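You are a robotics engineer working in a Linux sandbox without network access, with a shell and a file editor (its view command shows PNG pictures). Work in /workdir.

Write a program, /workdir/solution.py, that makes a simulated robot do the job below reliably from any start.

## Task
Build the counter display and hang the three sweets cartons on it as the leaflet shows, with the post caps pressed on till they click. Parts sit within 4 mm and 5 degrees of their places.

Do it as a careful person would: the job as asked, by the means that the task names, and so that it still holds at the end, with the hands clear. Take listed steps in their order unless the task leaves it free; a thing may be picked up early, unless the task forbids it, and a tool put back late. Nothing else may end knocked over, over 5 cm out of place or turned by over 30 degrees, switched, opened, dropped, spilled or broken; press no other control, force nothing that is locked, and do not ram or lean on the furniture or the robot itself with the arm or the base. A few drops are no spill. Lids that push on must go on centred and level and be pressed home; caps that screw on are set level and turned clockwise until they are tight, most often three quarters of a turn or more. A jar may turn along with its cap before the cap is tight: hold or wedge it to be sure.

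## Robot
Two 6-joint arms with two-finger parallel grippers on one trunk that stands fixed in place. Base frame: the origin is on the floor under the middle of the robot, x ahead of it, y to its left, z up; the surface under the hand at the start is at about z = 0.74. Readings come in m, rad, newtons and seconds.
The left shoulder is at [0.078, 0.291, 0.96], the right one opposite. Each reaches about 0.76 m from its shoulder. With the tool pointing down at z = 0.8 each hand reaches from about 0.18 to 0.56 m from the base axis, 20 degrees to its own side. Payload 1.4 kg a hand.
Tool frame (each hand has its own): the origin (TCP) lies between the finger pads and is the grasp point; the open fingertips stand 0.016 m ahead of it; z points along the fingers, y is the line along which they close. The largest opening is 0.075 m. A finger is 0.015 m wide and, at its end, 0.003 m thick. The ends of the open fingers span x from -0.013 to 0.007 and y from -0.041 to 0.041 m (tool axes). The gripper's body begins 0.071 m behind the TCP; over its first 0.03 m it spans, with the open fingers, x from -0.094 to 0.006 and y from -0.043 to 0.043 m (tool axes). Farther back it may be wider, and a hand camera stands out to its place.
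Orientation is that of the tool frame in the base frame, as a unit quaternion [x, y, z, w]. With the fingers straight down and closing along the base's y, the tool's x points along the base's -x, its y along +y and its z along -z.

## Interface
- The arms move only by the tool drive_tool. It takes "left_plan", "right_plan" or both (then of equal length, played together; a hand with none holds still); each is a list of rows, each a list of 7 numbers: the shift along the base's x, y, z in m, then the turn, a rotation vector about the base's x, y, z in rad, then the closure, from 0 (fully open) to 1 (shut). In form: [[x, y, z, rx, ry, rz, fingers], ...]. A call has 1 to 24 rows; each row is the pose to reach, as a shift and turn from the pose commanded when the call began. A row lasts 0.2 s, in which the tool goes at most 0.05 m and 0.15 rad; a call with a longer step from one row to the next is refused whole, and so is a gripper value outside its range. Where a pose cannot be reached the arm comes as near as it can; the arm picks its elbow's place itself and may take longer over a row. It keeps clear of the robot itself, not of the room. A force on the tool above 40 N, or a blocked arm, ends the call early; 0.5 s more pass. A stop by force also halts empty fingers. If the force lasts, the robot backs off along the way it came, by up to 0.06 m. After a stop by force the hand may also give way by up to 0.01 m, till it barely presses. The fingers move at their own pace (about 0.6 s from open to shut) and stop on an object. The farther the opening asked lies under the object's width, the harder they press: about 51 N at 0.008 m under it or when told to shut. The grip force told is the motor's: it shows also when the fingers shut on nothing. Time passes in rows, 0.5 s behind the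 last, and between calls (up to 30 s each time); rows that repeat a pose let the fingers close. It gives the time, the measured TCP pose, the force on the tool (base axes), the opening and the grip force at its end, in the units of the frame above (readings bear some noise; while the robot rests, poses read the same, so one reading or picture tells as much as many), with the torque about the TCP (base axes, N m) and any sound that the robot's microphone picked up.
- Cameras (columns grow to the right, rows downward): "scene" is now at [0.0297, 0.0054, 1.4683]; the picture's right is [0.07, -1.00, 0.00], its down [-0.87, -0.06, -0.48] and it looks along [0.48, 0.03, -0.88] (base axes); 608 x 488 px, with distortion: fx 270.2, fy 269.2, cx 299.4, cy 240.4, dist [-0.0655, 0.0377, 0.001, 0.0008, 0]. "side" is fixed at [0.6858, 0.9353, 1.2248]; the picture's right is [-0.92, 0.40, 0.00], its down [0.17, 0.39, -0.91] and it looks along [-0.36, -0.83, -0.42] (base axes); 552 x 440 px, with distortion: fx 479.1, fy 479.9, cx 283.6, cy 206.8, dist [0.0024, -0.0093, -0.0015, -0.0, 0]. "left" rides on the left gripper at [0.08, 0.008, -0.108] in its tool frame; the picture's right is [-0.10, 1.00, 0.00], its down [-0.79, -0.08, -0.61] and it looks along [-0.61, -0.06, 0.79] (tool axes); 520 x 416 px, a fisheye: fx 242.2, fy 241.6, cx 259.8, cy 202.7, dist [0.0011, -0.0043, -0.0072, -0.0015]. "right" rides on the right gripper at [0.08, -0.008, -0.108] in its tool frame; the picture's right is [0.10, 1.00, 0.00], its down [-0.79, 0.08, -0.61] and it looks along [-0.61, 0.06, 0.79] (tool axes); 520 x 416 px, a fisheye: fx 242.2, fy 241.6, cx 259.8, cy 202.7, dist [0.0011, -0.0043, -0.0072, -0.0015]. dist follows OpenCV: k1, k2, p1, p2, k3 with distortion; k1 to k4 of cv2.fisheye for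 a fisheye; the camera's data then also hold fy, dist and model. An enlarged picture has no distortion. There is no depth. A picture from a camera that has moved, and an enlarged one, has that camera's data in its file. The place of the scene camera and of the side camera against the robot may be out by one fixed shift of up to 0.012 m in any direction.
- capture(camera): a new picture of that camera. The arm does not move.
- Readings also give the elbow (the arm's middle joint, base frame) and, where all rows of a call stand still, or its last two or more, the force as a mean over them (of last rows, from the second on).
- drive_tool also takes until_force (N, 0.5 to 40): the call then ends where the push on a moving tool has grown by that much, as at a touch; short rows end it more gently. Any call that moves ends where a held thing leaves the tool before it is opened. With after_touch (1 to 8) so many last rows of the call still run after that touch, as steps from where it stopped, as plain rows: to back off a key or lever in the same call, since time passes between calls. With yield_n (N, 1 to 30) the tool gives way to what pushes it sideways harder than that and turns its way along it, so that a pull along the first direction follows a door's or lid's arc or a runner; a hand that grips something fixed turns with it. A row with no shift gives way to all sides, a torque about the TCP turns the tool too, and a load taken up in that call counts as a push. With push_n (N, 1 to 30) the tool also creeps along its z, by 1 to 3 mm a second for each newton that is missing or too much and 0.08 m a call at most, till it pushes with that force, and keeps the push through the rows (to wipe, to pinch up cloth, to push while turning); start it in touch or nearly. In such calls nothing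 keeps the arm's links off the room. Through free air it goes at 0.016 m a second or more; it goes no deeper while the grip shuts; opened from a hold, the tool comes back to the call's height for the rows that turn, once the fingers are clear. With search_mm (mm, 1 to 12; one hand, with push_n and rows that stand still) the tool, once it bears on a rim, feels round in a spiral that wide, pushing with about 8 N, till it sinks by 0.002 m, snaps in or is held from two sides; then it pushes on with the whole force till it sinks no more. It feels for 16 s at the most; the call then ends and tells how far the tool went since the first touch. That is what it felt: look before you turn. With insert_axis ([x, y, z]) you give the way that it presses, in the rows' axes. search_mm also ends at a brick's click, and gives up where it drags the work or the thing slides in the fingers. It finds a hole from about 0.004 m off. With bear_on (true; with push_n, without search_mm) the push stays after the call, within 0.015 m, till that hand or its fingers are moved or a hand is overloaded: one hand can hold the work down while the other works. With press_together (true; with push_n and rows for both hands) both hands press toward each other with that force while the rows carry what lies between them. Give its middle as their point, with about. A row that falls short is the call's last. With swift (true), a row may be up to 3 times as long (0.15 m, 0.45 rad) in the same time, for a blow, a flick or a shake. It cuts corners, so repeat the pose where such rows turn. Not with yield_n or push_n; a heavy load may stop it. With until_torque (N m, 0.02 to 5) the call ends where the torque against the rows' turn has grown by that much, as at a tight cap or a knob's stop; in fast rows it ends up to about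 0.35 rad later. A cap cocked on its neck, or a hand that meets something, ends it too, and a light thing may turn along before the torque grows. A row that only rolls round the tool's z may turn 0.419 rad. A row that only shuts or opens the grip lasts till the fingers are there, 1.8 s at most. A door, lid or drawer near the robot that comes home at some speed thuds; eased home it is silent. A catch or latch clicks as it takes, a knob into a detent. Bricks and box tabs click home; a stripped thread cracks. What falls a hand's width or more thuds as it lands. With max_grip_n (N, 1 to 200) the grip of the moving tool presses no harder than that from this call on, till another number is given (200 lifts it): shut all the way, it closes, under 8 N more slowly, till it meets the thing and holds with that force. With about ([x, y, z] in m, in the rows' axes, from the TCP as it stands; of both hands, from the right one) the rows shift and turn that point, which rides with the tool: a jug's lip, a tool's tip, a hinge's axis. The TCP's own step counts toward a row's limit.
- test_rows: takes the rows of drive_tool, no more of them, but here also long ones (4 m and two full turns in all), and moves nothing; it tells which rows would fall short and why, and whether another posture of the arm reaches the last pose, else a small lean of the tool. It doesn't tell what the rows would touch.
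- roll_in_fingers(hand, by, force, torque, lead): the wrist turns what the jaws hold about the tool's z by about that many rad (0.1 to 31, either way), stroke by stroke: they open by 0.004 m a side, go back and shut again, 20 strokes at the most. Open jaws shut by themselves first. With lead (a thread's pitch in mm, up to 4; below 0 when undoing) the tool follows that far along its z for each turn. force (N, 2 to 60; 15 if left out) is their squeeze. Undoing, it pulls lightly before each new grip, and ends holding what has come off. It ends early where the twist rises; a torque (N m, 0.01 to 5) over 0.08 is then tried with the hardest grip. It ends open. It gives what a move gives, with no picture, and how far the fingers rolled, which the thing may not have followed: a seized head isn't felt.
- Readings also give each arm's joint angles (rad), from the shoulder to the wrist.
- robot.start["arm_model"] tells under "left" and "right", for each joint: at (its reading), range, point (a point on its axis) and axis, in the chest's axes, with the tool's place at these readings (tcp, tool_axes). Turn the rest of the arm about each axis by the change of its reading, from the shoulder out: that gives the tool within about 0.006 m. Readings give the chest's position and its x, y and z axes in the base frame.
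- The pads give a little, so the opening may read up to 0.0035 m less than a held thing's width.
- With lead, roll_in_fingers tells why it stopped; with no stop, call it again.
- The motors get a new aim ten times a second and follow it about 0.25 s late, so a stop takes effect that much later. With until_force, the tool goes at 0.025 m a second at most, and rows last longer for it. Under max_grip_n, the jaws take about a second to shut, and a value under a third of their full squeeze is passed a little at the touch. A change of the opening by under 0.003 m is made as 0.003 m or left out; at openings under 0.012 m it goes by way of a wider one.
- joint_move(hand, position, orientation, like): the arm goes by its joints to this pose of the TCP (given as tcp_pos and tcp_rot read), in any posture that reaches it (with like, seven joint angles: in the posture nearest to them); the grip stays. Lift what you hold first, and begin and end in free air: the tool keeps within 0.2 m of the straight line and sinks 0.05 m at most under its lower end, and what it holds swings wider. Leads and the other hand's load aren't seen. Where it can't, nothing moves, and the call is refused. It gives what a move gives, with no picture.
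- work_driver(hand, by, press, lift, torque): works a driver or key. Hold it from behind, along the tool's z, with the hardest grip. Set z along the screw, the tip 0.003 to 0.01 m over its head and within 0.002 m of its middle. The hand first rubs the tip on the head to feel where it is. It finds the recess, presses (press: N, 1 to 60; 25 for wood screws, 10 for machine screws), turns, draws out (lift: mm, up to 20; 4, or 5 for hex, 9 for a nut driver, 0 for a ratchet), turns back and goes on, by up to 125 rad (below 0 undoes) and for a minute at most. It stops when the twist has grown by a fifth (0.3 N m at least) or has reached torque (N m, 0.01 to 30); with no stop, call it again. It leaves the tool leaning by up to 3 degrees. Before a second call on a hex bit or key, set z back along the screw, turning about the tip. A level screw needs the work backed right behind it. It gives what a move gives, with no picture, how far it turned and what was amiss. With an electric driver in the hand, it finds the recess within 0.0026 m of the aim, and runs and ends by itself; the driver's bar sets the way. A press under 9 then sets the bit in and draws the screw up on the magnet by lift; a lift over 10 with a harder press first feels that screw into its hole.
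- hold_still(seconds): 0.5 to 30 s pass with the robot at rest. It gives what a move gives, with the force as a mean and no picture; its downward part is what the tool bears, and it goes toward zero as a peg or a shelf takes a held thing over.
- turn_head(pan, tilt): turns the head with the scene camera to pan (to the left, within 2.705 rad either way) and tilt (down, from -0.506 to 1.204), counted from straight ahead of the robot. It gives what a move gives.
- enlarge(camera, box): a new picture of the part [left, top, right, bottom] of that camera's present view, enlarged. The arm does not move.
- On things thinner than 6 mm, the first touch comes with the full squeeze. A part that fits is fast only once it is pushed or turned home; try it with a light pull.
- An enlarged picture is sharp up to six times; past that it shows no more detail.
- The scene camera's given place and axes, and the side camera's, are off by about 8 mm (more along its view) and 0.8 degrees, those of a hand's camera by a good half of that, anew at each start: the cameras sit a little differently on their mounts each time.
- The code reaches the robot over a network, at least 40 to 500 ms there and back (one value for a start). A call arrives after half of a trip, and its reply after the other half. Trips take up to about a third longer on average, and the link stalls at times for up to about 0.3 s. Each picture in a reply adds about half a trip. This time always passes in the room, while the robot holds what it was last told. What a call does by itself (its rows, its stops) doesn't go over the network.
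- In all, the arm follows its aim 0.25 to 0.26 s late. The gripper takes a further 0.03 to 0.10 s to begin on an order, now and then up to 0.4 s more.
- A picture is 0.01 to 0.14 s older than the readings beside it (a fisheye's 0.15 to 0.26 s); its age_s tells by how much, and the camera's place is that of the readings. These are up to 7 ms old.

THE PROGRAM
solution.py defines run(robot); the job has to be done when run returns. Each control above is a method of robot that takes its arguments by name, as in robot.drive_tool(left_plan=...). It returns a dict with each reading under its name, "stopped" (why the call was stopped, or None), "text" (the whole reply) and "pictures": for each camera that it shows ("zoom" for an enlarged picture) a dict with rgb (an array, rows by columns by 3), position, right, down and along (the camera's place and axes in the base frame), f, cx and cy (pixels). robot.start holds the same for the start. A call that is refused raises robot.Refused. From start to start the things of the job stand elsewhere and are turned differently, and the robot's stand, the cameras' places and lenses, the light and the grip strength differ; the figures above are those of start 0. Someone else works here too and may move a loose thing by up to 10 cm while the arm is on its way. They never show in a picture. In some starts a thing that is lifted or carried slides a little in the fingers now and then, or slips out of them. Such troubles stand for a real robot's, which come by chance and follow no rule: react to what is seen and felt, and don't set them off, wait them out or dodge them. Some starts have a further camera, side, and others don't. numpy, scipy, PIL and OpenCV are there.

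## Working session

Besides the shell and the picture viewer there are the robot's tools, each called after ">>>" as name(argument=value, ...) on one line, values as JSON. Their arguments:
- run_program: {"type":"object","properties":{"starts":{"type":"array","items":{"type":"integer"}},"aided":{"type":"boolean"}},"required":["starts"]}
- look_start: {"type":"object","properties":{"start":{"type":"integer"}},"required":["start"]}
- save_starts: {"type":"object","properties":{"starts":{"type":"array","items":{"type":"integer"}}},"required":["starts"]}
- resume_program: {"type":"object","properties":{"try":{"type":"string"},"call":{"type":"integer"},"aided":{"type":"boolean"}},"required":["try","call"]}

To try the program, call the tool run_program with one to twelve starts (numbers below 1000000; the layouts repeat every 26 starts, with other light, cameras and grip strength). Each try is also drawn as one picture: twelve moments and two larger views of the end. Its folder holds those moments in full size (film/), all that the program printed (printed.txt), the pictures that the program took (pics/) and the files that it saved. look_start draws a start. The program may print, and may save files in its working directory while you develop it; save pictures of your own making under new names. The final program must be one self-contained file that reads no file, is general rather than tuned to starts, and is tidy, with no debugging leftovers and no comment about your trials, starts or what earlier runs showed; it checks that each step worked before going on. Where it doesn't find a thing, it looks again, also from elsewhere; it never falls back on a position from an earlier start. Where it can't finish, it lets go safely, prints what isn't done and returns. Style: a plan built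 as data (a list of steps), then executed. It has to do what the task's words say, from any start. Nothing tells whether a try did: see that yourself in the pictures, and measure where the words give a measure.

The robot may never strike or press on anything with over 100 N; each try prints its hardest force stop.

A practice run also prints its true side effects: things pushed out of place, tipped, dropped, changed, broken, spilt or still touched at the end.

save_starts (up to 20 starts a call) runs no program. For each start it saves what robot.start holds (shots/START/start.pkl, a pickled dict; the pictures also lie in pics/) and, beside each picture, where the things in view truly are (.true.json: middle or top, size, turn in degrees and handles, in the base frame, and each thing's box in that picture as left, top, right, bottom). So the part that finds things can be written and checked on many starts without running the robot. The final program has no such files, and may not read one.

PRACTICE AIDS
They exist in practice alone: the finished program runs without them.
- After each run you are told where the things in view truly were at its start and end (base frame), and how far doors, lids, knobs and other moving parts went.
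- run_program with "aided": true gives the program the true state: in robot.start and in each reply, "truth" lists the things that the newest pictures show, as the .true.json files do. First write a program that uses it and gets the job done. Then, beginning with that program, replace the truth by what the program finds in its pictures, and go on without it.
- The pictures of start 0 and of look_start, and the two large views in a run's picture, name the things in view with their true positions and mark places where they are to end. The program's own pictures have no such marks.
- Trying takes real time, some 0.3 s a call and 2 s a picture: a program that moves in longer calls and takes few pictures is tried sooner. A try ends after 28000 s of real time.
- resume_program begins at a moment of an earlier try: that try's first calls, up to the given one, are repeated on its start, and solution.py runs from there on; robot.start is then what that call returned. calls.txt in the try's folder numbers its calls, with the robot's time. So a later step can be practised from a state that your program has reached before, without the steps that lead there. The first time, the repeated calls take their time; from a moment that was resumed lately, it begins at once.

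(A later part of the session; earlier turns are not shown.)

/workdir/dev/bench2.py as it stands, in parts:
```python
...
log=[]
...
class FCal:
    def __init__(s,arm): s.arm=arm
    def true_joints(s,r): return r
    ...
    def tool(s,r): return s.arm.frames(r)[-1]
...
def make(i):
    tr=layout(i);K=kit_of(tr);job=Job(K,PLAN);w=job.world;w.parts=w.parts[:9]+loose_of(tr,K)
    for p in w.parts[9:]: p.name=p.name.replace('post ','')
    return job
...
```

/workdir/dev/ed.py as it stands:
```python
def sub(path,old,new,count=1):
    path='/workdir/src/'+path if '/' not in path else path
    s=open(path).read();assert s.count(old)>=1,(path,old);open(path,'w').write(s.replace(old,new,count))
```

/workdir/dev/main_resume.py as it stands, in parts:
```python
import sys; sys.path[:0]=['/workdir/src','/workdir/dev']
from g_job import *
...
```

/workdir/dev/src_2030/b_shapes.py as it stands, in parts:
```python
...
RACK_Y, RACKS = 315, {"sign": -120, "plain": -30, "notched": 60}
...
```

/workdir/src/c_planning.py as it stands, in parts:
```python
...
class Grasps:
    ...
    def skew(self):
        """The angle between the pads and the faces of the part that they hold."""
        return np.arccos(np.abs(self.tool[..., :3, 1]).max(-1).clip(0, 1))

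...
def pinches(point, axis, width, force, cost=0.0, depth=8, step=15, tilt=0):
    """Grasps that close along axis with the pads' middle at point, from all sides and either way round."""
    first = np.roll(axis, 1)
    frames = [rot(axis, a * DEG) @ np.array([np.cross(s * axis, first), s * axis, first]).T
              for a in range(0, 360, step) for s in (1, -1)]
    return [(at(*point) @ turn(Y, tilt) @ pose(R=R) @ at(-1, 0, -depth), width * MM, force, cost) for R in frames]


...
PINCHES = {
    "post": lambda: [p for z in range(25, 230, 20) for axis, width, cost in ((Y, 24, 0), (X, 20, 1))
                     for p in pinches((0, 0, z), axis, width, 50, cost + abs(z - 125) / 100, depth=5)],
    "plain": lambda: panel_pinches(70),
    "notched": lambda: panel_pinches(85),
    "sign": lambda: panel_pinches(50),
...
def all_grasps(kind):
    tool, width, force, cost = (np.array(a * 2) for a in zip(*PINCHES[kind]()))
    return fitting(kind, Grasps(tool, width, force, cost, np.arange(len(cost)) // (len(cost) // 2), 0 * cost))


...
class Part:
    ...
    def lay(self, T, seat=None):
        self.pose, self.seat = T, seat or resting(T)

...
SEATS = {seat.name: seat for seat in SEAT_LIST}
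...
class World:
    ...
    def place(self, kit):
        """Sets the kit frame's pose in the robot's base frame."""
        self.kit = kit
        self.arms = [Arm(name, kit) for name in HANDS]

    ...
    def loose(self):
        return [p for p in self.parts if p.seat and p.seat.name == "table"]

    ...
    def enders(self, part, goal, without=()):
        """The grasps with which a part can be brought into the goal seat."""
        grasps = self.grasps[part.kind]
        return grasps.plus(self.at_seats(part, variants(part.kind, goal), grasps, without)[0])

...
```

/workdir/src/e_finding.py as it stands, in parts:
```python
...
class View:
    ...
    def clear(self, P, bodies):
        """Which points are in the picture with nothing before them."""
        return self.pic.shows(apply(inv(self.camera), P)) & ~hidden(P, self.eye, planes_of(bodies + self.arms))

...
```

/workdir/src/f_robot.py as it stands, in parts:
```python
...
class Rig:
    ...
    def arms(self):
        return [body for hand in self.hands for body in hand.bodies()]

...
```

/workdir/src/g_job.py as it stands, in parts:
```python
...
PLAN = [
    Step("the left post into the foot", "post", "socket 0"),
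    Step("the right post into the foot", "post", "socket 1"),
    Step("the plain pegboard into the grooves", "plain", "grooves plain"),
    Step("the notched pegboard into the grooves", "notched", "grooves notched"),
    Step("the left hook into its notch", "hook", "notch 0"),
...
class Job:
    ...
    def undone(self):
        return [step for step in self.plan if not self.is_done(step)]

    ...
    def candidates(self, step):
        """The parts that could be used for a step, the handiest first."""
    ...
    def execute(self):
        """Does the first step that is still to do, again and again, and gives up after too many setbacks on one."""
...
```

```bash
cd /workdir && diff dev/src_2030/c_planning.py src/c_planning.py | cut -c1-200; sed -n 520,790p src/c_planning.py
```

```text
64c64
<             rows += [p for p in pinches((0, y, height / 2), Z, width, 25, abs(y) / 60 + abs(tilt) / 20, depth=2, tilt=tilt)
---
>             rows += [p for p in pinches((0, y, height / 2), Z, width, 25, abs(y) / 60 + abs(tilt) / 12, depth=2 - abs(tilt) / 3, tilt=tilt)
81a82,89
> def carton_pinches():
>     """By the sides, best not so steeply that the fingers' thick ends come between the tabs of hanging cartons."""
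>     by_sides = [(T, width, force, cost + 1.2 * (T[2, 2] < -0.55)) for z in (22, 38) for x in (0, 8, -8)
>                 for T, width, force, cost in pinches((x, 0, z), Y, 52, 12, abs(x) / 30, depth=6, step=10)]
>     by_tab = [p for p in pinches((0, 0, 90), X, 3, 15, 2, depth=8) if p[0][2, 2] < -0.7]
>     return by_sides + pinches((0, 0, 36), X, 34, 12, 1.5, depth=6, step=10) + by_tab
> 
> 
91,93c99
<     "carton": lambda: [p for z in (22, 38) for x in (0, 8, -8) for p in pinches((x, 0, z), Y, 52, 12, abs(x) / 30, depth=6, step=10)]
<     + [p for p in pinches((0, 0, 36), X, 34, 12, 0.5, depth=6, step=10)]
<     + [p for p in pinches((0, 0, 90), X, 3, 15, 1.0, depth=8) if p[0][2, 2] < -0.7],
---
>     "carton": carton_pinches,
125a132,141
> def tipped(shape, tool, width):
>     """The tool's poses in the part's frame if the part has tipped between the pads till they are only so far apart."""
>     found = []
>     for axis, way in itertools.product(np.eye(3), (1, -1)):
>         R = rot(axis, way * np.arange(5, 100) * DEG) @ tool[:3, :3]
>         misfit = np.abs(np.ptp(R[:, :, 1] @ shape.corners.T, axis=1) - width)
>         found += [pose(tool[:3, 3], R[misfit.argmin()])] * int(misfit.min() < 1.5 * MM)
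>     return found
> 
> 
392,393c408,409
<     def sits_well(self, part):
<         shift, angle = (6, 15) if part.kind == "cap" else (3.5, 4.5)
---
>     def sits_well(self, part, roughly=False):
>         shift, angle = (6, 15) if roughly else (3.5, 4.5)
                break
        return sorted(legs, key=lambda leg: leg.cost)

    def riddance(self, part, grasp, blind):
        """The best way to be rid of a held part: into a spare seat, or else onto the mat as flat as the hand can lay it."""
        tilts = rot(X, np.array([0, 15, -15, 30, -30]) * DEG)[:, None] @ rot(Y, np.arange(-60, 61, 15) * DEG)
        faces = pose(R=tilts.reshape(-1, 3, 3) @ DOWN @ grasp.tool[:3, :3].T) @ pose(-part.shape.centre)
        faces[:, 2, 3] -= np.minimum(lowest([(part.shape, faces)]), lowest(hand_bodies(faces @ grasp.tool, opening(grasp.width))) - MM)
        faces = faces[np.argsort(apply(faces, part.shape.centre)[:, 2])]
        for seats in [self.spare_seats(part, self.rng)] * (not blind) + [self.free_spots(part, faces[:n], self.rng) for n in (3, 12, 45)]:
            for k in hopeful(self.hopes(poses_of(seats), grasp[None])[:, 0] + [s.cost for s in seats], 60):
                if np.isfinite(self.reach(part, seats[k], grasp[None])[0][0]):
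                    return Leg(0, grasp, seats[k])

    def route(self, part, starts, goal, without=()):
        """The first leg of the cheapest way to bring a part, held with one of the starts, into the goal seat."""
        if not len(starts):
            return None
        seats = variants(part.kind, goal)
        cost, which = self.at_seats(part, seats, starts, without)
        cost[(starts.skew > 16 * DEG) & bool(goal.mates)] = np.inf
        i = (starts.cost + cost).argmin()
        best = Leg(starts.cost[i] + cost[i], starts[i], seats[which[i]], final=True)
        if best.cost > starts.cost.min() + REGRASP + 1 and len(ends := self.enders(part, goal, without)):
            for draw, between in enumerate((0, 300, 500)):
                best = Router(self, part, without, starts, ends, between, self.lots(draw)).first_leg(best)
                if np.isfinite(best.cost):
                    break
        return best if np.isfinite(best.cost) else None

    def spare_seats(self, part, rng):
        """Free places where the part can be put down for a while."""
        if part.kind not in SET_DOWN:
            return [v for s in self.free_seats(part) if not s.name.startswith("grooves") for v in variants(part.kind, s)[:2]]
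        first, *others = SET_DOWN[part.kind]
        return self.free_spots(part, np.array([first] + [face @ same for face in others for same in SAME[part.kind]]), rng)

    def free_seats(self, part):
        """The seats for parts of this kind that are complete and hold no other part."""
        return [s for s in SEAT_LIST if s.name.startswith(TAKES[part.kind]) and self.in_seat(s.name) in (None, part)
                and len(self.mates(s)) == len(s.mates)]

    def free_spots(self, part, faces, rng, n=2500):
        """Clear places on the mat for the part, lying as one of the faces say; the first is preferred."""
        face = rng.integers(len(faces), size=n) * (rng.random(n) < 0.6)
        spots = rng.uniform([MAT_X[0] + 40, MAT_Y[0] + 30, 0], [MAT_X[1] - 40, MAT_Y[1] - 30, 0], (n, 3)) * MM
        T = pose(spots, rot(Z, rng.uniform(0, 2 * np.pi, n))) @ faces[face]
        planes = planes_of(self.bodies([part]))
        beside = planes[(planes @ np.array([0, 0, -0.02, 1])).max(1) > 0.021]
        free = gap(part.shape, T, beside) > 0.018
        return [resting(t, 0.5 * (f > 0)) for t, f in zip(T[free], face[free])]

    def hopes(self, places, grasps, slack=2 * LEAST_SLACK, floor=0.0):
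        """A quick guess at the cost of each grasp at each of the part's poses, from the joints' limits and the floor alone."""
        cost = np.full((len(places), len(grasps)), np.inf)
        for hand, arm in enumerate(self.arms):
            g = np.flatnonzero(grasps.hand == hand)
            T = places[:, None] @ grasps.tool[g]
            room = arm.slack(arm.solve(T))
            p, k = np.nonzero(room > slack)
            above = lowest(hand_bodies(T[p, k], opening(grasps.width[g[k]]))) > floor
            cost[p, g[k]] = np.where(above, 0.1 / room[p, k], np.inf)
        return cost

    def showing(self, part, grasp, start, eye, n=20000):
        """A posture near start in which a held part turns its telling side to the eye, and the hand's camera sees the mat."""
        arm, planes = self.arms[grasp.hand], self.planes(grasp.hand, [part])
        middles = apply(inv(self.kit), self.rng.uniform([0.22, -0.22, 0.92], [0.45, 0.22, 1.17], (n, 3)))
        places = pose(middles, Rotation.random(n, self.rng).as_matrix()) @ pose(-part.shape.centre)
        tools = places @ grasp.tool
        q = arm.solve(tools)
        facing = np.abs((places[:, :3, :3] @ TELLING_SIDE[part.kind] * unit(eye - middles)).sum(1))
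        astray = 1 + (tools[:, :3, :3] @ HAND_SIGHT * unit(middles)).sum(1)
        cost = 8 * np.abs(facing - 0.8) + 2 * astray + 2 * norm((q - start) * LEVER, axis=1) + exposure(middles) / 2
        cost[arm.slack(q) < 0.12] = np.inf
        best = hopeful(cost, 150)
        best = best[arm.gap(q[best], grasp.width, planes, (part.shape, inv(grasp.tool))) > 0.025]
        covered = [hidden(apply(places[k], part.shape.points), eye, planes_of(arm.bodies(q[k], grasp.width)), -MM).mean() for k in best]
        return q[best[(cost[best] + 6 * np.array(covered)).argmin()]] if len(best) else start

    def vantage(self, hand, mount, points, odds, n=20000):
        """The posture from which a hand's camera best sees the points, going by their odds; and how well it does."""
        arm, planes = self.arms[hand], self.planes(hand)
        R = Rotation.random(n, self.rng).as_matrix()
        R = R[R[:, 2, 2] < -0.45]
        aims = points[self.rng.choice(len(points), len(R), p=odds / odds.sum())]
        cameras = pose(aims - R[..., 2] * self.rng.uniform(0.22, 0.4, (len(R), 1)), R)
        q = arm.solve(cameras @ inv(mount))
        cameras, q = (a[arm.slack(q) > 0.12] for a in (cameras, q))
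        seen = apply(inv(cameras), points)
        worth = odds * ramp(unit(seen)[..., 2], 0.65, 0.85) * ramp(norm(seen, axis=2), 0.55, 0.25)
        best = np.argsort(-worth.sum(1))[:400]
        best = self.rng.permutation(best[arm.gap(q[best], OPEN, planes) > 0.025])[:40]
        merits = [worth[k] @ ~hidden(points, cameras[k, :3, 3], planes_of(self.standing() + arm.bodies(q[k], OPEN))) for k in best]
        return (q[best[np.argmax(merits)]], max(merits)) if merits else (PARKED, 0)

    def meeting(self, part, place, mine, other, without=()):
        """Cost and back-off shift for one hand of a handover while the other holds the part at place."""
        arm, second = self.arms[mine.hand], self.arms[other.hand]
        planes = planes_of(self.bodies([part, *without]) + second.bodies(second.solve(place @ other.tool), opening(other.width)))
        clear = arm.gap(arm.solve(place @ mine.tool)[None], opening(mine.width), planes)[0]
        cost, back = self.back_off(arm, part.shape, place, mine[None], planes)
        return (cost + self.misgiving(place, mine[None]))[0] + (0.008 / clear if clear > 0.006 else np.inf), back[0]


class Router:
    """Seeks the cheapest chain of set-downs and handovers from one of the start grasps to one of the end grasps.

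    Each link has a guessed cost at first, and is checked in full only once it lies on the best chain.
    """

    def __init__(self, world, part, without, starts, ends, between, rng):
        self.world, self.part, self.without = world, part, without
        starts, ends, usual = starts.some(80, rng), ends.some(120, rng), world.grasps[part.kind]
        self.grasps = grasps = starts.also(usual[rng.permutation(len(usual))[:between]]).also(ends)
        self.is_start, self.is_end = np.arange(len(grasps)) < len(starts), np.arange(len(grasps)) >= len(grasps) - len(ends)
        self.seats = world.spare_seats(part, rng)
        self.at_seat = world.hopes(poses_of(self.seats), grasps)
        self.passing = np.full((len(grasps), len(grasps)), np.inf)
        self.seat_checked, self.meetings = np.zeros(len(self.seats), bool), {}
        if between or part.kind not in SET_DOWN:
            middles = apply(inv(world.kit), rng.uniform([0.25, -0.15, 0.93], [0.44, 0.2, 1.12], (1500, 3)))
            places = pose(middles, Rotation.random(len(middles), rng).as_matrix()) @ pose(-part.shape.centre)
            self.places = places[gap(part.shape, places, planes_of(world.bodies([part, *without]))) >= 0.03]
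            self.in_air = world.hopes(self.places, grasps) + (part.kind in SET_DOWN) + exposure(apply(self.places, part.shape.centre))[:, None] / 4
            by_a_tooth = (part.kind == "notched") & (grasps.width > 0.02)
            self.in_air += 3 * by_a_tooth * ramp(self.places[:, 2, 2:3], 0.95, 0.3)
            for a in np.flatnonzero(~self.is_end):
                b = np.flatnonzero(~self.is_start & (grasps.hand != grasps.hand[a]))
                b = b[hand_gap(grasps.tool[b], opening(grasps.width[b]), planes_of(hand_bodies(grasps.tool[a], opening(grasps.width[a])))) > 0.008]
                there = self.in_air[np.isfinite(self.in_air[:, a])]
                self.passing[a, b] = (there[:, a, None] + there[:, b]).min(0, initial=np.inf)

    def best_chain(self, distrust):
        """The cheapest chain's cost and its links (grasp, seat or None, next grasp); unchecked links cost distrust more."""
        at_seat = self.at_seat + distrust / 2 * ~self.seat_checked[:, None]
        passing = self.passing + distrust
        for a, b in self.meetings:
            passing[a, b] = self.passing[a, b]
        to_go = np.where(self.is_end, 0, np.inf)
        while True:
            taking = np.where(self.is_start, np.inf, REGRASP + self.grasps.cost + to_go)
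            by_seat = at_seat + ((at_seat + taking).min(1) + [s.cost for s in self.seats])[:, None]
            by_air = passing + taking
            shorter = np.minimum(by_seat.min(0, initial=np.inf), by_air.min(1))
            if not (shorter < to_go).any():
                break
            to_go = np.minimum(to_go, shorter)
        total = np.where(self.is_start, self.grasps.cost + to_go, np.inf)
        links, a = [], total.argmin()
        while np.isfinite(total.min()) and not self.is_end[a]:
            seat = None if by_air[a].min() == to_go[a] else by_seat[:, a].argmin()
            links.append((a, seat, (by_air[a] if seat is None else at_seat[seat] + taking).argmin()))
            a = links[-1][2]
        return total.min(), links

    def check(self, a, seat, b):
        """Puts a link's true cost in place of the guess. Grasps that disappoint are trusted less elsewhere."""
        world, grasps = self.world, self.grasps
        if seat is not None:
            g = np.isfinite(self.at_seat[seat])
            self.at_seat[seat, g] = world.reach(self.part, self.seats[seat], grasps[g], self.without)[0]
            self.seat_checked[seat] = True
            self.at_seat[np.ix_(~self.seat_checked, g & np.isinf(self.at_seat[seat]))] += 0.05
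            return
        hope = self.in_air[:, a] + self.in_air[:, b]
        for k in hopeful(hope, 3):
            cost = hope[k] + sum(world.meeting(self.part, self.places[k], grasps[i], grasps[j], self.without)[0] for i, j in ((a, b), (b, a)))
            if np.isfinite(cost):
                break
        else:
            self.passing[a] += 0.1
            self.passing[:, b] += 0.1
        self.passing[a, b], self.meetings[a, b] = cost, Seat("air", self.places[k], ())

    def first_leg(self, rival):
        """The first leg of the best chain that holds up, or the rival leg if there is no cheaper one."""
        for distrust in np.r_[0.5 + 0.04 * np.arange(150), 1e3]:
            cost, links = self.best_chain(distrust)
            if cost >= min(rival.cost, 1e3):
                break
            unchecked = [(a, seat, b) for a, seat, b in links if not ((a, b) in self.meetings if seat is None else self.seat_checked[seat])]
            if not unchecked:
                a, seat, b = links[0]
                return Leg(cost, self.grasps[a], *((self.meetings[a, b], self.grasps[b]) if seat is None else (self.seats[seat],)))
            self.check(*unchecked[0])
        return rival


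# ---------------------------------------------------------------- finding ways

LEVER = np.array([0.5, 0.5, 0.4, 0.3, 0.25, 0.15])     # about how far the arm's parts move for a radian of each joint


class Wayfinder:
    """Finds postures between which an arm can move straight, by growing a tree of ways from either end."""

    def __init__(self, arm, rng, ends, clearance):
        self.arm, self.rng, self.ends, self.clearance = arm, rng, np.array(ends), clearance
        self.end_gaps = clearance(self.ends)
        self.slack = min(arm.slack(self.ends).min() - 0.01, 0.1)
        self.room = FAR / 2

    def advance(self, a, b, partly=False):
        """The share of each straight way from a to b that is free, or 0 unless partly. Near the ends, less room will do."""
        count = (norm((b - a) * LEVER, axis=1) / 0.012).astype(int) + 1
        owner = np.repeat(np.arange(len(b)), count)
        steps = np.arange(len(owner)) - np.repeat(np.cumsum(count) - count, count)
        q = b[owner] - (1 - (steps + 1) / count[owner])[:, None] * (b - a)[owner]
        needed = (self.end_gaps - 0.002 + 0.06 * norm((q[:, None] - self.ends) * LEVER, axis=2)).min(1).clip(None, self.room)
        free = count.copy()
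        for batch in (steps % 9 == 5, (steps % 3 == 2) & (steps % 9 != 5), steps % 3 != 2):
            k = np.flatnonzero(batch & (steps < free[owner]))
            k = k[self.clearance(q[k]) < needed[k]]
            np.minimum.at(free, owner[k], steps[k] * partly)
        return free / count

    def aims(self, tree, n=14):
        """Random postures: some a little back, up or aside from the tree's tips, some round the straight way."""
        rng, tips = self.rng, np.array([tree[k][-1] for k in self.rng.integers(len(tree), size=n)])
        T, moves = self.arm.frames(tips)[-1], rng.normal(size=(n, 6)) * sigmas(50, 10) * rng.random((n, 1))
        moves[:, :3] += rng.uniform(-0.08, 0.16, (n, 1)).clip(0) * T[:, 2, :3] - rng.uniform(-0.08, 0.16, (n, 1)).clip(0) * Z
        wide = self.ends[0] + rng.uniform(-0.2, 1.2, (n, 1)) * np.diff(self.ends, axis=0) + rng.normal(size=(n, 6)) * rng.uniform(0.05, 0.7, (n, 1))
        aims = np.vstack([self.arm.solve(T @ twist(moves)), wide])
        return aims[self.arm.slack(aims) > self.slack]

    def grow(self, tree, aims, most):
        """Lengthens the ways of a tree toward the aims. Gives those that got there, by the aim's index."""
        tips = np.array([way[-1] for way in tree])
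        distance = norm((aims[:, None] - tips) * LEVER, axis=2)
        nearest, far = distance.argmin(1), distance.min(1) + 1e-9
        a, limit = tips[nearest], np.minimum(1, most / far)
        share = limit * self.advance(a, a + limit[:, None] * (aims - a), partly=True)
        ways = [tree[k] + [q] for k, q in zip(nearest, a + share[:, None] * (aims - a))]
        tree += [way for way, gained in zip(ways, share * far) if gained > 0.012]
        return {k: ways[k] for k in np.flatnonzero(share == 1)}

    def shortened(self, way):
        """The way with its corners cut, and in the opposite direction."""
        points = np.vstack([np.linspace(a, b, int(norm((b - a) * LEVER) / 0.06) + 2)[1:] for a, b in zip(way, way[1:])])
        short = [way[0]]
        while len(points):
            farthest_first = np.array_split(np.arange(len(points))[::-1], len(points) // 5 + 1)
            k = next((k for some in farthest_first for k in some[self.advance(short[-1], points[some]) == 1]), 0)
            short, points = short + [points[k]], points[k + 1:]
        return short[::-1]

    def find(self):
        trees = [[self.ends[0]]], [[self.ends[1]]]
        for k, room in enumerate(np.linspace(0.027, 0.004, 40)):
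            self.room = min(room, FAR / 2)
            if self.advance(self.ends[0], self.ends[1:])[0] == 1:
                return self.ends
            tree, other = trees[k % 2], trees[1 - k % 2]
            old = len(tree)
            self.grow(tree, self.aims(tree), 0.25)
            fresh = tree[old:] or tree[:1]
            ways = [fresh[i] + way[-2::-1] for i, way in self.grow(other, np.array([way[-1] for way in fresh]), np.inf).items()]
            if ways:
                way = min(ways, key=lambda way: norm(np.diff(way, axis=0) * LEVER, axis=1).sum())
                return self.shortened(self.shortened(way[::-1] if k % 2 else way))
        return None
```

```bash
cd /workdir && sed -n 1,132p src/c_planning.py | cut -c1-190
```

```text
from b_shapes import *  # DEV


# ---------------------------------------------------------------- grasps

@dataclass
class Grasps:
    """Ways to hold a part, as parallel arrays."""
    tool: np.ndarray    # the tool's pose in the part's frame
    width: np.ndarray
    force: np.ndarray
    cost: np.ndarray
    hand: np.ndarray    # index into HANDS
    leeway: np.ndarray  # how much of the safety margins may be used up, once the grasp has been taken

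    def __getitem__(self, i):
        return Grasps(*(a[i] for a in vars(self).values()))

    def __len__(self):
        return len(self.cost)

    def some(self, count, rng):
        """At most count of them: half are the cheapest, the others are drawn by lot."""
        order = np.argsort(self.cost)
        rng.shuffle(order[count // 2:])
        return self[order[:count]]

    def also(self, other):
        return Grasps(*(np.concatenate(pair) for pair in zip(vars(self).values(), vars(other).values())))

    @property
    def skew(self):
        """The angle between the pads and the faces of the part that they hold."""
        return np.arccos(np.abs(self.tool[..., :3, 1]).max(-1).clip(0, 1))

    def plus(self, cost):
        """Those that have a finite further cost, with that added."""
        return replace(self, cost=self.cost + cost)[np.isfinite(self.cost + cost)]


def pinches(point, axis, width, force, cost=0.0, depth=8, step=15, tilt=0):
    """Grasps that close along axis with the pads' middle at point, from all sides and either way round."""
    first = np.roll(axis, 1)
    frames = [rot(axis, a * DEG) @ np.array([np.cross(s * axis, first), s * axis, first]).T
              for a in range(0, 360, step) for s in (1, -1)]
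    return [(at(*point) @ turn(Y, tilt) @ pose(R=R) @ at(-1, 0, -depth), width * MM, force, cost) for R in frames]


TEETH = [(s * y, width, cost) for s in (1, -1) for y, width, cost in ((35, 49, 0), (97.25, 33.5, 4))]    # of the notched pegboard


def by_the_tips(T, width, force, cost):
    """A grasp of a panel, drawn back so that the fingertips end just short of the far face, on which it may be lying."""
    side = np.sign(T[0, 2])
    beyond = (side * apply(T, np.array(rect((-5, 7), span(width / MM / 2 + 10), 16)) * MM)[:, 0]).max() / MM - 2.3
    return at(-side * beyond, 0, 0.6) @ T, width, force, cost + 1.5


def panel_pinches(height):
    rows = [p for y in (0, 30, -30, 60, -60) for p in pinches((0, y, height - 14), X, 6, 50, abs(y) / 100)]
    if height < 75:
        for y, tilt in [*itertools.product((0, 30, -30), (0, 7, -7, 14, -14)), *[(y, 0) for y in (55, -55, 80, -80)]]:
            width = height * np.cos(tilt * DEG) + 6 * abs(np.sin(tilt * DEG))
            rows += [p for p in pinches((0, y, height / 2), Z, width, 25, abs(y) / 60 + abs(tilt) / 12, depth=2 - abs(tilt) / 3, tilt=tilt)
                     if abs(p[0][1, 2]) < 0.55]
    else:
        for (y, width, cost), lean, half in itertools.product(TEETH, range(-90, 91, 10), (0, 180)):
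            R = rot(Z, half * DEG) @ rot(Y, -lean * DEG) @ DOWN
            edge = ((-3 if half else 3, y, 77.8), (-7, 0, -13)) if lean > 0 else ((0, y, 77.8), (5 if lean else -1, 0, -16))
            rows.append((at(*edge[0], R=R) @ at(*edge[1]), width * MM, 50, cost + abs(lean - 80) / 60))
    return rows + [by_the_tips(*row) for row in rows if abs(row[0][0, 2]) > 0.7 and abs(row[0][0, 1]) < 0.01]


def hook_pinches():
    """By the peg, best at a slant from which the hand's camera still sees the hook's plate, or by the top."""
    by_peg = [(at(z=-30) @ turn(X, roll) @ T, width, force, cost + abs(roll) / 40 + 3 * ramp(T[0, 2], 0.68, 0.45))
              for x in (-22, -29, -36) for roll in (0, 30, -30, 60, -60, 90)
              for T, width, force, cost in pinches((x, 0, -0.5), Y, 4, 50, -(x + 22) / 30, depth=7, step=15 if roll else 5)]
    return by_peg + pinches((0, 0, -5), X, 13.4, 50, 0.3, step=10)


def carton_pinches():
    """By the sides, best not so steeply that the fingers' thick ends come between the tabs of hanging cartons."""
    by_sides = [(T, width, force, cost + 1.2 * (T[2, 2] < -0.55)) for z in (22, 38) for x in (0, 8, -8)
                for T, width, force, cost in pinches((x, 0, z), Y, 52, 12, abs(x) / 30, depth=6, step=10)]
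    by_tab = [p for p in pinches((0, 0, 90), X, 3, 15, 2, depth=8) if p[0][2, 2] < -0.7]
    return by_sides + pinches((0, 0, 36), X, 34, 12, 1.5, depth=6, step=10) + by_tab


PINCHES = {
    "post": lambda: [p for z in range(25, 230, 20) for axis, width, cost in ((Y, 24, 0), (X, 20, 1))
                     for p in pinches((0, 0, z), axis, width, 50, cost + abs(z - 125) / 100, depth=5)],
    "plain": lambda: panel_pinches(70),
    "notched": lambda: panel_pinches(85),
    "sign": lambda: panel_pinches(50),
    "hook": hook_pinches,
    "cap": lambda: [p for z in (7.5, 9.5, 11) for axis, width in ((Y, 29), (X, 25))
                    for p in pinches((0, 0, z), axis, width, 30, z / 15 - 0.5, depth=10, step=10)],
    "carton": carton_pinches,
}


# Blocks (mm) within the parts that the fingers can close on: the axes to close along, the skew (degrees) and force they bear.
BLOCKS = {
    "post": [((span(10), span(12), (50, 200)), (0, 1), 15, 50)],
    "plain": [((span(3), span(80), (0, 70)), (0, 2, 2), 15, 30)],
    "notched": [((span(3), span(110), (0, 75)), (0,), 10, 50), *[((span(3), span(24.5, y), (77, 85)), (1,), 8, 50) for y in (35, -35)]],
    "sign": [((span(3), span(80), (0, 50)), (0, 2, 2), 15, 30)],
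    "hook": [(((-6.7, -3.7), span(10), (-40, 0)), (0, 1), 15, 30), ((span(6.7), span(10), (-17, 4)), (0, 1), 25, 30),
             (((-50, -10), span(2), span(2, -30)), (1, 2), 45, 50)],
    "cap": [((span(12.5), span(14.5), (0, 15)), (0, 1, 0, 1, 2), 40, 20)],
    "carton": [((span(17), span(26), (0, 52)), (0, 1, 1), 28, 12), ((span(1.5), span(24), (68, 96)), (0,), 15, 15)],
}


def random_grasps(kind, rng, n):
    """Grasps anywhere on the part's blocks and from any side, also askew."""
    blocks = [(np.array(size).T * MM, np.eye(3)[k], skew, force) for size, axes, skew, force in BLOCKS[kind] for k in axes]
    pick = rng.integers(len(blocks), size=n)
    size, axis, skew, force = (np.array(a)[pick] for a in zip(*blocks))
    skew = skew * DEG * rng.random(n)
    extent = size[:, 1] - size[:, 0]
    shift = (extent - 6 * MM).clip(0) * rng.uniform(-0.5, 0.5, (n, 3)) * (1 - axis)
    y = rng.choice([-1, 1], (n, 1)) * unit(axis + np.tan(skew)[:, None] * unit(np.cross(axis, rng.normal(size=(n, 3)))))
    z = unit(np.cross(y, rng.normal(size=(n, 3))))
    tool = pose(size.mean(1) + shift, np.stack([np.cross(y, z), y, z], -1)) @ pose(rng.uniform([-3, 0, -12], [1, 0, -5], (n, 3)) * MM)
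    width = np.minimum((np.abs(y) * extent).sum(1), (extent * axis).sum(1) / np.cos(skew) + 0.015 * np.tan(skew))
    cost = 2 + 5 * skew + norm(size.mean(1) + shift - SHAPES[kind].centre, axis=1) / SHAPES[kind].radius
    return Grasps(tool, width, force, cost, rng.integers(2, size=n), 0 * cost)[width < OPEN - 4 * MM]


def tipped(shape, tool, width):
```

```bash
cd /workdir/dev && cat > t44.py <<'E'
from bench2 import *
for i in map(int,sys.argv[1:]):
    job=make(i);w=job.world
    for s in PLAN[:2]:
        p=job.candidates(s)[0];p.lay(SEATS[s.goal].pose,SEATS[s.goal]);job.finished.add(s)
    p=[p for p in w.parts if p.kind=='plain'][0]
    e=w.enders(p,SEATS['grooves plain'],w.loose());print(i,w.kit[:2,3].round(3),len(e))
    for k in np.argsort(e.cost)[:4]: print('   ',round(float(e.cost[k]),1),e.hand[k],(e.tool[k,:3,3]*1e3).round(),e.tool[k,:3,2].round(2),round(float(e.width[k]*1e3)),round(float(e.skew[k]/DEG)))
E
OMP_NUM_THREADS=1 python3 t44.py 19 4 11 8 22 2>&1 | tail -30; sed 's#/workdir/src#/workdir/dev/src_2030#' bench1.py | head -5; grep -n "src" bench1.py bench2.py | head
```

```text
19 [0.365 0.13 ] 0
4 [ 0.415 -0.07 ] 98
    1.5 0 [-1.  1. 35.] [-0.96 -0.26 -0.12] 70 7
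    1.5 0 [ 1. -1. 35.] [ 0.96  0.26 -0.12] 70 7
    1.7 0 [ 2.  1. 35.] [-0.97 -0.26  0.  ] 70 0
    1.7 0 [-2. -1. 35.] [0.97 0.26 0.  ] 70 0
11 [ 0.415 -0.07 ] 98
    1.5 0 [-1.  1. 35.] [-0.96 -0.26 -0.12] 70 7
    1.5 0 [ 1. -1. 35.] [ 0.96  0.26 -0.12] 70 7
    1.7 0 [ 2.  1. 35.] [-0.97 -0.26  0.  ] 70 0
    1.7 0 [-2. -1. 35.] [0.97 0.26 0.  ] 70 0
8 [0.515 0.13 ] 402
    1.2 1 [ 0.  1. 35.] [ 0.96  0.26 -0.12] 70 7
    1.2 1 [-0. -1. 35.] [-0.96 -0.26 -0.12] 70 7
    1.2 1 [-0.  1. 35.] [-0.99  0.   -0.12] 70 7
    1.2 1 [ 0. -1. 35.] [ 0.99  0.   -0.12] 70 7
22 [ 0.415 -0.02 ] 104
    1.4 0 [-1.  1. 35.] [-0.96 -0.26 -0.12] 70 7
    1.4 0 [ 1. -1. 35.] [ 0.96  0.26 -0.12] 70 7
    1.6 1 [ 1.  1. 35.] [ 0.96 -0.26 -0.12] 70 7
    1.6 1 [-1. -1. 35.] [-0.96  0.26 -0.12] 70 7
from bench0 import *
import copy
def loose_of(truth,K):
    out=[]
    for t in truth:
```

```bash
cd /workdir/dev && cat > t45.py <<'E'
from bench2 import *
import c_planning
def pp(height,depth):
    rows=[]
    for y, tilt in [*itertools.product((0, 30, -30), (0, 7, -7, 14, -14,20,-20)), *[(y, 0) for y in (55, -55, 80, -80)]]:
        width = height * np.cos(tilt * DEG) + 6 * abs(np.sin(tilt * DEG))
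        rows += [p for p in pinches((0, y, height / 2), Z, width, 25, abs(y) / 60 + abs(tilt) / 12, depth=depth(tilt), tilt=tilt) if abs(p[0][1, 2]) < 0.55]
    return rows
for i in map(int,sys.argv[1:]):
  for name,depth in (('2',lambda t:2),('0',lambda t:0),('-1',lambda t:-1),('t/3',lambda t:2-abs(t)/3)):
    PINCHES['plain']=lambda:pp(70,depth)
    if hasattr(all_grasps,'cache_clear'): all_grasps.cache_clear()
    job=make(i);w=job.world
    for s in PLAN[:2]:
        p=job.candidates(s)[0];p.lay(SEATS[s.goal].pose,SEATS[s.goal]);job.finished.add(s)
    p=[p for p in w.parts if p.kind=='plain'][0]
    e=w.enders(p,SEATS['grooves plain'],w.loose());print(i,name,w.kit[:2,3].round(3),len(w.grasps['plain']),len(e),collections.Counter((e.skew/DEG).round().tolist()))
    for k in np.argsort(e.cost)[:6:2]: print('   ',round(float(e.cost[k]),1),e.hand[k],(e.tool[k,:3,3]*1e3).round(),e.tool[k,:3,2].round(2),round(float(e.width[k]*1e3)),round(float(e.skew[k]/DEG)))
E
OMP_NUM_THREADS=1 python3 t45.py 19 11 2>&1 | tail -40; sed -n 132,175p ../src/c_planning.py | cut -c1-170
```

```text
19 2 [0.365 0.13 ] 904 36 Counter({20.0: 28, 14.0: 8})
    3.5 0 [-2. -1. 35.] [ 0.94  0.26 -0.23] 69 14
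    3.6 1 [-2. -0. 36.] [ 0.81  0.5  -0.3 ] 68 20
    3.7 1 [ 2. -0. 36.] [-0.91 -0.26 -0.33] 68 20
19 0 [0.365 0.13 ] 872 34 Counter({20.0: 24, 14.0: 10})
    3.4 1 [-0.  1. 35.] [ 0.81  0.5  -0.3 ] 68 20
    3.6 0 [ 0. -1. 35.] [ 0.94  0.26 -0.23] 69 14
    3.7 1 [ 0. -1. 35.] [-0.91 -0.26 -0.33] 68 20
19 -1 [0.365 0.13 ] 872 32 Counter({20.0: 22, 14.0: 10})
    3.4 1 [ 0.  1. 35.] [ 0.81  0.5  -0.3 ] 68 20
    3.7 0 [ 1. -1. 35.] [ 0.94  0.26 -0.23] 69 14
    3.8 1 [-1. -1. 35.] [-0.91 -0.26 -0.33] 68 20
19 t/3 [0.365 0.13 ] 904 22 Counter({20.0: 22})
    3.3 1 [ 3.  3. 34.] [ 0.81  0.5  -0.3 ] 68 20
    3.7 1 [-3. 27. 34.] [-0.81 -0.5  -0.3 ] 68 20
    3.8 1 [-4. -2. 34.] [-0.91 -0.26 -0.33] 68 20
11 2 [ 0.415 -0.07 ] 904 140 Counter({14.0: 52, 20.0: 46, 0.0: 24, 7.0: 18})
    1.4 0 [ 2.  1. 35.] [-0.96 -0.26 -0.12] 70 7
    1.6 0 [-2. -1. 35.] [ 0.97  0.   -0.24] 69 14
    1.7 0 [ 2.  1. 35.] [-0.97 -0.26  0.  ] 70 0
11 0 [ 0.415 -0.07 ] 872 132 Counter({14.0: 54, 20.0: 40, 0.0: 20, 7.0: 18})
    1.5 0 [-0.  1. 35.] [-0.96 -0.26 -0.12] 70 7
    1.7 0 [ 0. -1. 35.] [ 0.97  0.   -0.24] 69 14
    1.8 0 [-0.  1. 35.] [-0.97 -0.26  0.  ] 70 0
11 -1 [ 0.415 -0.07 ] 872 126 Counter({14.0: 54, 20.0: 40, 0.0: 16, 7.0: 16})
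    1.5 0 [ 1. -1. 35.] [ 0.96  0.26 -0.12] 70 7
    1.7 0 [ 1. -1. 35.] [ 0.97  0.   -0.24] 69 14
    1.8 0 [-1.  1. 35.] [-0.97 -0.26  0.  ] 70 0
11 t/3 [ 0.415 -0.07 ] 904 132 Counter({14.0: 50, 20.0: 42, 0.0: 24, 7.0: 16})
    1.5 0 [-1.  1. 35.] [-0.96 -0.26 -0.12] 70 7
    1.7 0 [ 2.  1. 35.] [-0.97 -0.26  0.  ] 70 0
    1.7 0 [ 3. -1. 34.] [ 0.97  0.   -0.24] 69 14
def tipped(shape, tool, width):
    """The tool's poses in the part's frame if the part has tipped between the pads till they are only so far apart."""
    found = []
    for axis, way in itertools.product(np.eye(3), (1, -1)):
        R = rot(axis, way * np.arange(5, 100) * DEG) @ tool[:3, :3]
        misfit = np.abs(np.ptp(R[:, :, 1] @ shape.corners.T, axis=1) - width)
        found += [pose(tool[:3, 3], R[misfit.argmin()])] * int(misfit.min() < 1.5 * MM)
    return found


def hand_gap(T, width, planes):
    return np.min([gap(shape, poses, planes) for shape, poses in hand_bodies(T, width)], axis=0)


def lowest(bodies):
    """The height of the lowest point of shapes at their poses."""
    return np.min([(T[..., 2, :3] @ shape.corners.T).min(-1) + T[..., 2, 3] - shape.pad for shape, T in bodies], axis=0)


def fitting(kind, grasps):
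    """Those grasps in which nothing but the pads touches the part."""
    return grasps[hand_gap(grasps.tool, grasps.width + 4 * MM, SHAPES[kind].planes) > 0.5 * MM]


def all_grasps(kind):
    tool, width, force, cost = (np.array(a * 2) for a in zip(*PINCHES[kind]()))
    return fitting(kind, Grasps(tool, width, force, cost, np.arange(len(cost)) // (len(cost) // 2), 0 * cost))


def fingertip_presses(point):
    """Tool poses with the lowest corner of the shut fingertips on a point (mm), the steepest being the cheapest."""
    lean, heading, roll = (a.ravel() for a in np.meshgrid(range(0, 61, 10), range(0, 360, 20), range(0, 360, 45)))
    R = rot(Z, heading * DEG) @ rot(Y, lean * DEG) @ rot(Z, roll * DEG) @ DOWN
    tips = np.array(rect((-5, 7), span(3), 16)) * MM
    weight = np.exp(-R[:, 2] @ tips.T / MM)
    tool = at(*point) @ pose(R=R) @ pose(-weight @ tips / weight.sum(1, keepdims=True))
    fit = R[:, 2, 0] < np.sin(35 * DEG)
    tool, cost = np.tile(tool[fit], (2, 1, 1)), np.tile(lean[fit] / 30, 2)
    return Grasps(tool, 0 * cost, 0 * cost, cost, np.arange(len(cost)) // fit.sum(), 0 * cost)


def opening(width):
    return np.clip(width + 0.013, 0.016, OPEN)
```

```bash
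cd /workdir && PYTHONPATH=dev python3 - <<'E'
from ed import sub
sub('src/c_planning.py','depth=2 - abs(tilt) / 3, tilt=tilt)','depth=-1 if tilt else 2, tilt=tilt)')
E
cd dev && cat > t45.py <<'E'
from bench2 import *
import c_planning
def pp(height,depths,step=15,ys=(0,30,-30)):
    rows=[]
    for y, tilt,depth in itertools.product(ys, (0, 7, -7, 14, -14),depths):
        width = height * np.cos(tilt * DEG) + 6 * abs(np.sin(tilt * DEG))
        rows += [p for p in pinches((0, y, height / 2), Z, width, 25, abs(y) / 60 + abs(tilt) / 12, depth=depth, tilt=tilt,step=step) if abs(p[0][1, 2]) < 0.55]
    return rows
for i in map(int,sys.argv[1:]):
  for name,args in (('-1',([-1],)),('2',([2],)),('-1 ys',([-1],15,(0,15,-15,30,-30))),('-1 step10',([-1],10))):
    PINCHES['plain']=lambda:pp(70,*args)
    job=make(i);w=job.world;K=w.kit.copy()
    for s in PLAN[:2]:
        p=job.candidates(s)[0];p.lay(SEATS[s.goal].pose,SEATS[s.goal]);job.finished.add(s)
    p=[p for p in w.parts if p.kind=='plain'][0];out=[]
    for d in [(0,0,0),(5,0,0),(-5,0,0),(-10,0,0),(0,5,0),(0,-5,0),(0,0,5),(0,0,-5)]:
        w.place(at(*d)@K)
        e=w.enders(p,SEATS['grooves plain'],w.loose());out.append((int((e.hand==0).sum()),int((e.hand==1).sum())))
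    print(i,name,out)
E
OMP_NUM_THREADS=1 python3 t45.py 19 2>&1 | tail -40; grep -v "miss\|MEM" ../runs/028_start305/trace.txt | grep "leg plain" | cut -c1-200
```

```text
19 -1 [(4, 6), (4, 6), (4, 2), (0, 0), (4, 4), (4, 6), (4, 4), (4, 4)]
19 2 [(4, 4), (4, 6), (0, 0), (0, 0), (4, 4), (4, 4), (4, 4), (4, 0)]
19 -1 ys [(6, 8), (6, 8), (6, 4), (0, 0), (6, 6), (6, 8), (6, 6), (6, 4)]
19 -1 step10 [(6, 8), (6, 12), (0, 2), (0, 2), (6, 8), (6, 8), (6, 8), (0, 2)]
[125 214/364] leg plain pegboard 9.2 left at [0.0, -61.0, 64.0] z [0.0, -0.0, -1.0] w6 -> air [-82.0, 9.0, 271.0]
[136 236/392] leg plain pegboard 9.2 left at [0.0, -61.0, 64.0] z [0.0, -0.0, -1.0] w6 -> air [-82.0, 9.0, 271.0]
[155 271/455] leg plain pegboard 2.3 right at [5.0, 0.0, 35.0] z [-0.94, -0.25, -0.24] w69 -> grooves plain [25.0, 0.0, 69.0]
```

```bash
cd /workdir && PYTHONPATH=dev python3 - <<'E'
from ed import sub
sub('src/c_planning.py','''        for y, tilt in [*itertools.product((0, 30, -30), (0, 7, -7, 14, -14)), *[(y, 0) for y in (55, -55, 80, -80)]]:
            width = height * np.cos(tilt * DEG) + 6 * abs(np.sin(tilt * DEG))
            rows += [p for p in pinches((0, y, height / 2), Z, width, 25, abs(y) / 60 + abs(tilt) / 12, depth=-1 if tilt else 2, tilt=tilt)
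                     if abs(p[0][1, 2]) < 0.55]
''','''        for y, tilt in [*itertools.product((0, 30, -30), (0, 7, -7, 14, -14, 20, -20)), *[(y, 0) for y in (55, -55, 80, -80)]]:
            width = height * np.cos(tilt * DEG) + 6 * abs(np.sin(tilt * DEG))
            cost = abs(y) / 60 + abs(tilt) / 12 + LAST_RESORT * (abs(tilt) > 16)
            rows += [p for p in pinches((0, y, height / 2), Z, width, 25, cost, depth=-1 if tilt else 2, tilt=tilt) if abs(p[0][1, 2]) < 0.55]
''')
sub('src/c_planning.py','''TEETH = [''','''LAST_RESORT = 12.0
TEETH = [''')
sub('src/c_planning.py','''        cost[(starts.skew > 16 * DEG) & bool(goal.mates)] = np.inf
''','''        askew = np.where((starts.skew < 23 * DEG) & (part.kind in RACKS), LAST_RESORT, np.inf)
        cost += np.where((starts.skew > 16 * DEG) & bool(goal.mates), askew, 0)
''')
E
cd dev && cat > t46.py <<'E'
from bench2 import *
for d in [(0,0,0),(-10,0,0),(-16,0,0),(-22,0,0)]:
    log.clear();t=time.time();job=make(19);job.world.place(at(*d)@job.world.kit)
    for h in job.hands: h.arm=h.calibration.arm=job.world.arms[h.index]
    job.execute()
    print(d,'%.0fs rows %.0fs'%(time.time()-t,job.rig.rows*.2),*log,'UNDONE %s'%job.undone()[0].goal if job.undone() else '',flush=True)
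E
OMP_NUM_THREADS=1 python3 t46.py 2>&1 | cut -c1-400 | tail
```

```text
(0, 0, 0) 13s rows 613s <behind red sweets carton 2.1 2.5 3.3> red:r>table(7) <behind cap 1.1 1.6 5.8> cap:l>table(4) plain:l>air(10) hook:l>notch 1(8) hook:r>air(8) cap:l>top 1(6) <path 0s room 14 n5> yellow:r>table(8) <path 0s room 18 n6> pink:r>table(9) 
(-10, 0, 0) 16s rows 596s <behind cap 1.1 1.6 5.8> cap:l>table(4) plain:l>air(23) <path 0s room 11 n5> plain:r>grooves plain(14) <path 1s room 4 nFalse> <TROUBLE no free way for the right arm > <path 1s room 4 nFalse> hook:l>notch 1(10) hook:l>notch 1(5) hook:l>air(8) cap:l>top 1(7) red:r>peg 0(6) <path 1s room 13 n6> <path 0s room 14 n4> yellow:r>table(8) pink:l>table(9) 
(-16, 0, 0) 19s rows 606s <behind cap 1.1 1.6 5.8> cap:l>table(4) plain:l>air(23) <path 1s room 6 n4> plain:r>grooves plain(14) hook:r>notch 2(8) hook:l>notch 1(5) < hand in self.hands),                                                             ^^^^^^^^^^^^^^^^^^^^^^ AttributeError: 'FCal' object has no attribute 'mount' > <path 0s room 11 n4> cap:r>table(15) red:r>table(9) <path 1s room 10 n4> 
(-22, 0, 0) 43s rows 78s <behind cap 1.1 1.6 5.7> cap:l>table(4) <TROUBLE there is no way to get at the plain pegboard > <TROUBLE there is no way to get at the plain pegboard > <TROUBLE there is no way to get at the plain pegboard > <TROUBLE there is no way to get at the plain pegboard > <TROUBLE there is no way to get at the plain pegboard > <TROUBLE there is no way to get at the plain pegboard >
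```

```bash
cd /workdir/dev && sed -i 's/    def __init__(s,arm): s.arm=arm/    def __init__(s,arm): s.arm=arm;s.mount=np.eye(4)/' bench2.py && (OMP_NUM_THREADS=1 timeout 400 python3 bench3.py 0 15 > /tmp/b3a.txt 2>&1 &) ; OMP_NUM_THREADS=1 timeout 400 python3 bench3.py 15 30 > /tmp/b3b.txt 2>&1; sleep 20; cat /tmp/b3a.txt /tmp/b3b.txt | cut -c1-170 | head -40
```

```text
ok 0 L22 top 0 at [-37, 87, 22] up [1.0, 0.0, 0.0] 2s cap:r>top 0(6)
ok 1 L12 notch 2 at [-107, -132, 7] up [0.2, -1.0, 0.0] 2s hook:r>air(10)
ok 2 L21 grooves notched at [-35, 96, 13] up [1.0, 0.0, 0.0] 0s
ok 3 L21 socket 1 at [57, -96, 20] up [1.0, 0.0, 0.0] 2s post:r>air(8)
ok 4 L18 peg 2 at [-34, -160, 36] up [0.0, -1.0, 0.0] 6s pink:r>air(13)
ok 5 L17 peg 0 at [-104, -145, 17] up [1.0, 0.0, 0.0] 1s red:l>table(7) <path 0s room 18 n3>
ok 6 L11 notch 2 at [-20, 4, 40] up [-0.9, 0.0, 0.4] 1s hook:l>air(9)
ok 7 L24 top 0 at [-60, -61, 24] up [0.0, -1.0, 0.0] 6s cap:r>air(14)
ok 8 L18 notch 0 at [-26, -137, 40] up [-0.9, 0.0, 0.4] 0s hook:r>notch 0(5)
ok 9 L10 peg 1 at [-71, -20, 36] up [0.0, 1.0, 0.0] 2s yellow:l>table(12) <path 1s room 6 n4>
ok 10 L20 peg 2 at [-154, -46, 26] up [0.0, -1.0, 0.0] 1s pink:l>table(10)
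ok 11 L3 socket 1 at [-83, -148, 20] up [-1.0, 0.0, 0.0] 0s
ok 12 L15 grooves notched at [-83, -14, 13] up [-1.0, 0.0, 0.0] 1s notched:l>air(11)
ok 13 L23 peg 1 at [-157, -160, 26] up [0.0, -1.0, 0.0] 1s yellow:r>table(10)
ok 14 L3 peg 0 at [-24, 55, 36] up [0.0, -1.0, 0.0] 5s red:l>air(11) <path 0s room 18 n4>
ok 15 L24 top 1 at [-97, -350, 12] up [-1.0, 0.0, 0.0] 0s
ok 16 L14 grooves sign at [-103, -6, 13] up [-1.0, 0.0, 0.0] 1s sign:r>grooves sign(5)
ok 17 L19 peg 0 at [-37, -56, 27] up [-1.0, 0.0, 0.0] 3s red:r>table(12) <path 0s room 17 n5> <path 1s room 6 n4>
ok 18 L23 notch 1 at [-27, -175, 32] up [-0.9, 0.0, 0.4] 0s
ok 19 L15 notch 1 at [-61, -242, 7] up [0.2, -1.0, 0.0] 2s hook:r>air(9)
FAIL 20 L23 grooves notched at [1, 29, 13] up [1.0, 0.0, 0.0] 54s <TROUBLE there is no way to get at the notched pegboard > <TROUBLE there is no way to get at the notched
ok 21 L7 peg 0 at [-136, -107, 17] up [-1.0, 0.0, 0.0] 1s red:l>table(6) <path 0s room 16 n6>
ok 22 L20 notch 0 at [-92, 37, 15] up [0.2, 1.0, 0.0] 7s hook:r>air(12)
ok 23 L0 top 1 at [54, -106, 22] up [1.0, 0.0, 0.0] 2s cap:r>table(13)
ok 24 L9 notch 0 at [-20, -63, 17] up [0.2, 1.0, 0.0] 2s hook:r>air(11)
ok 25 L13 grooves plain at [-55, 38, 13] up [1.0, 0.0, 0.0] 1s plain:r>grooves plain(7) <path 0s room 17 n4>
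ok 26 L22 notch 2 at [-7, -22, 40] up [-0.9, 0.0, 0.4] 2s hook:l>notch 2(6)
ok 27 L0 top 1 at [16, 10, 22] up [1.0, 0.0, 0.0] 68s <TROUBLE there is no way to get at the cap > <TROUBLE there is no way to get at the cap > <TROUBLE there is no way t
ok 28 L17 peg 1 at [-220, -85, 17] up [-1.0, 0.0, 0.0] 0s
ok 29 L24 socket 0 at [-64, -13, 20] up [1.0, 0.0, 0.0] 0s
```

```bash
cd /workdir && cp dev/main_dev.py solution.py && cat solution.py && rm -rf dev/src_2035 && cp -r src dev/src_2035
```

```text
import sys; sys.path[:0]=['/workdir/src','/workdir/dev']
from g_job import *
```

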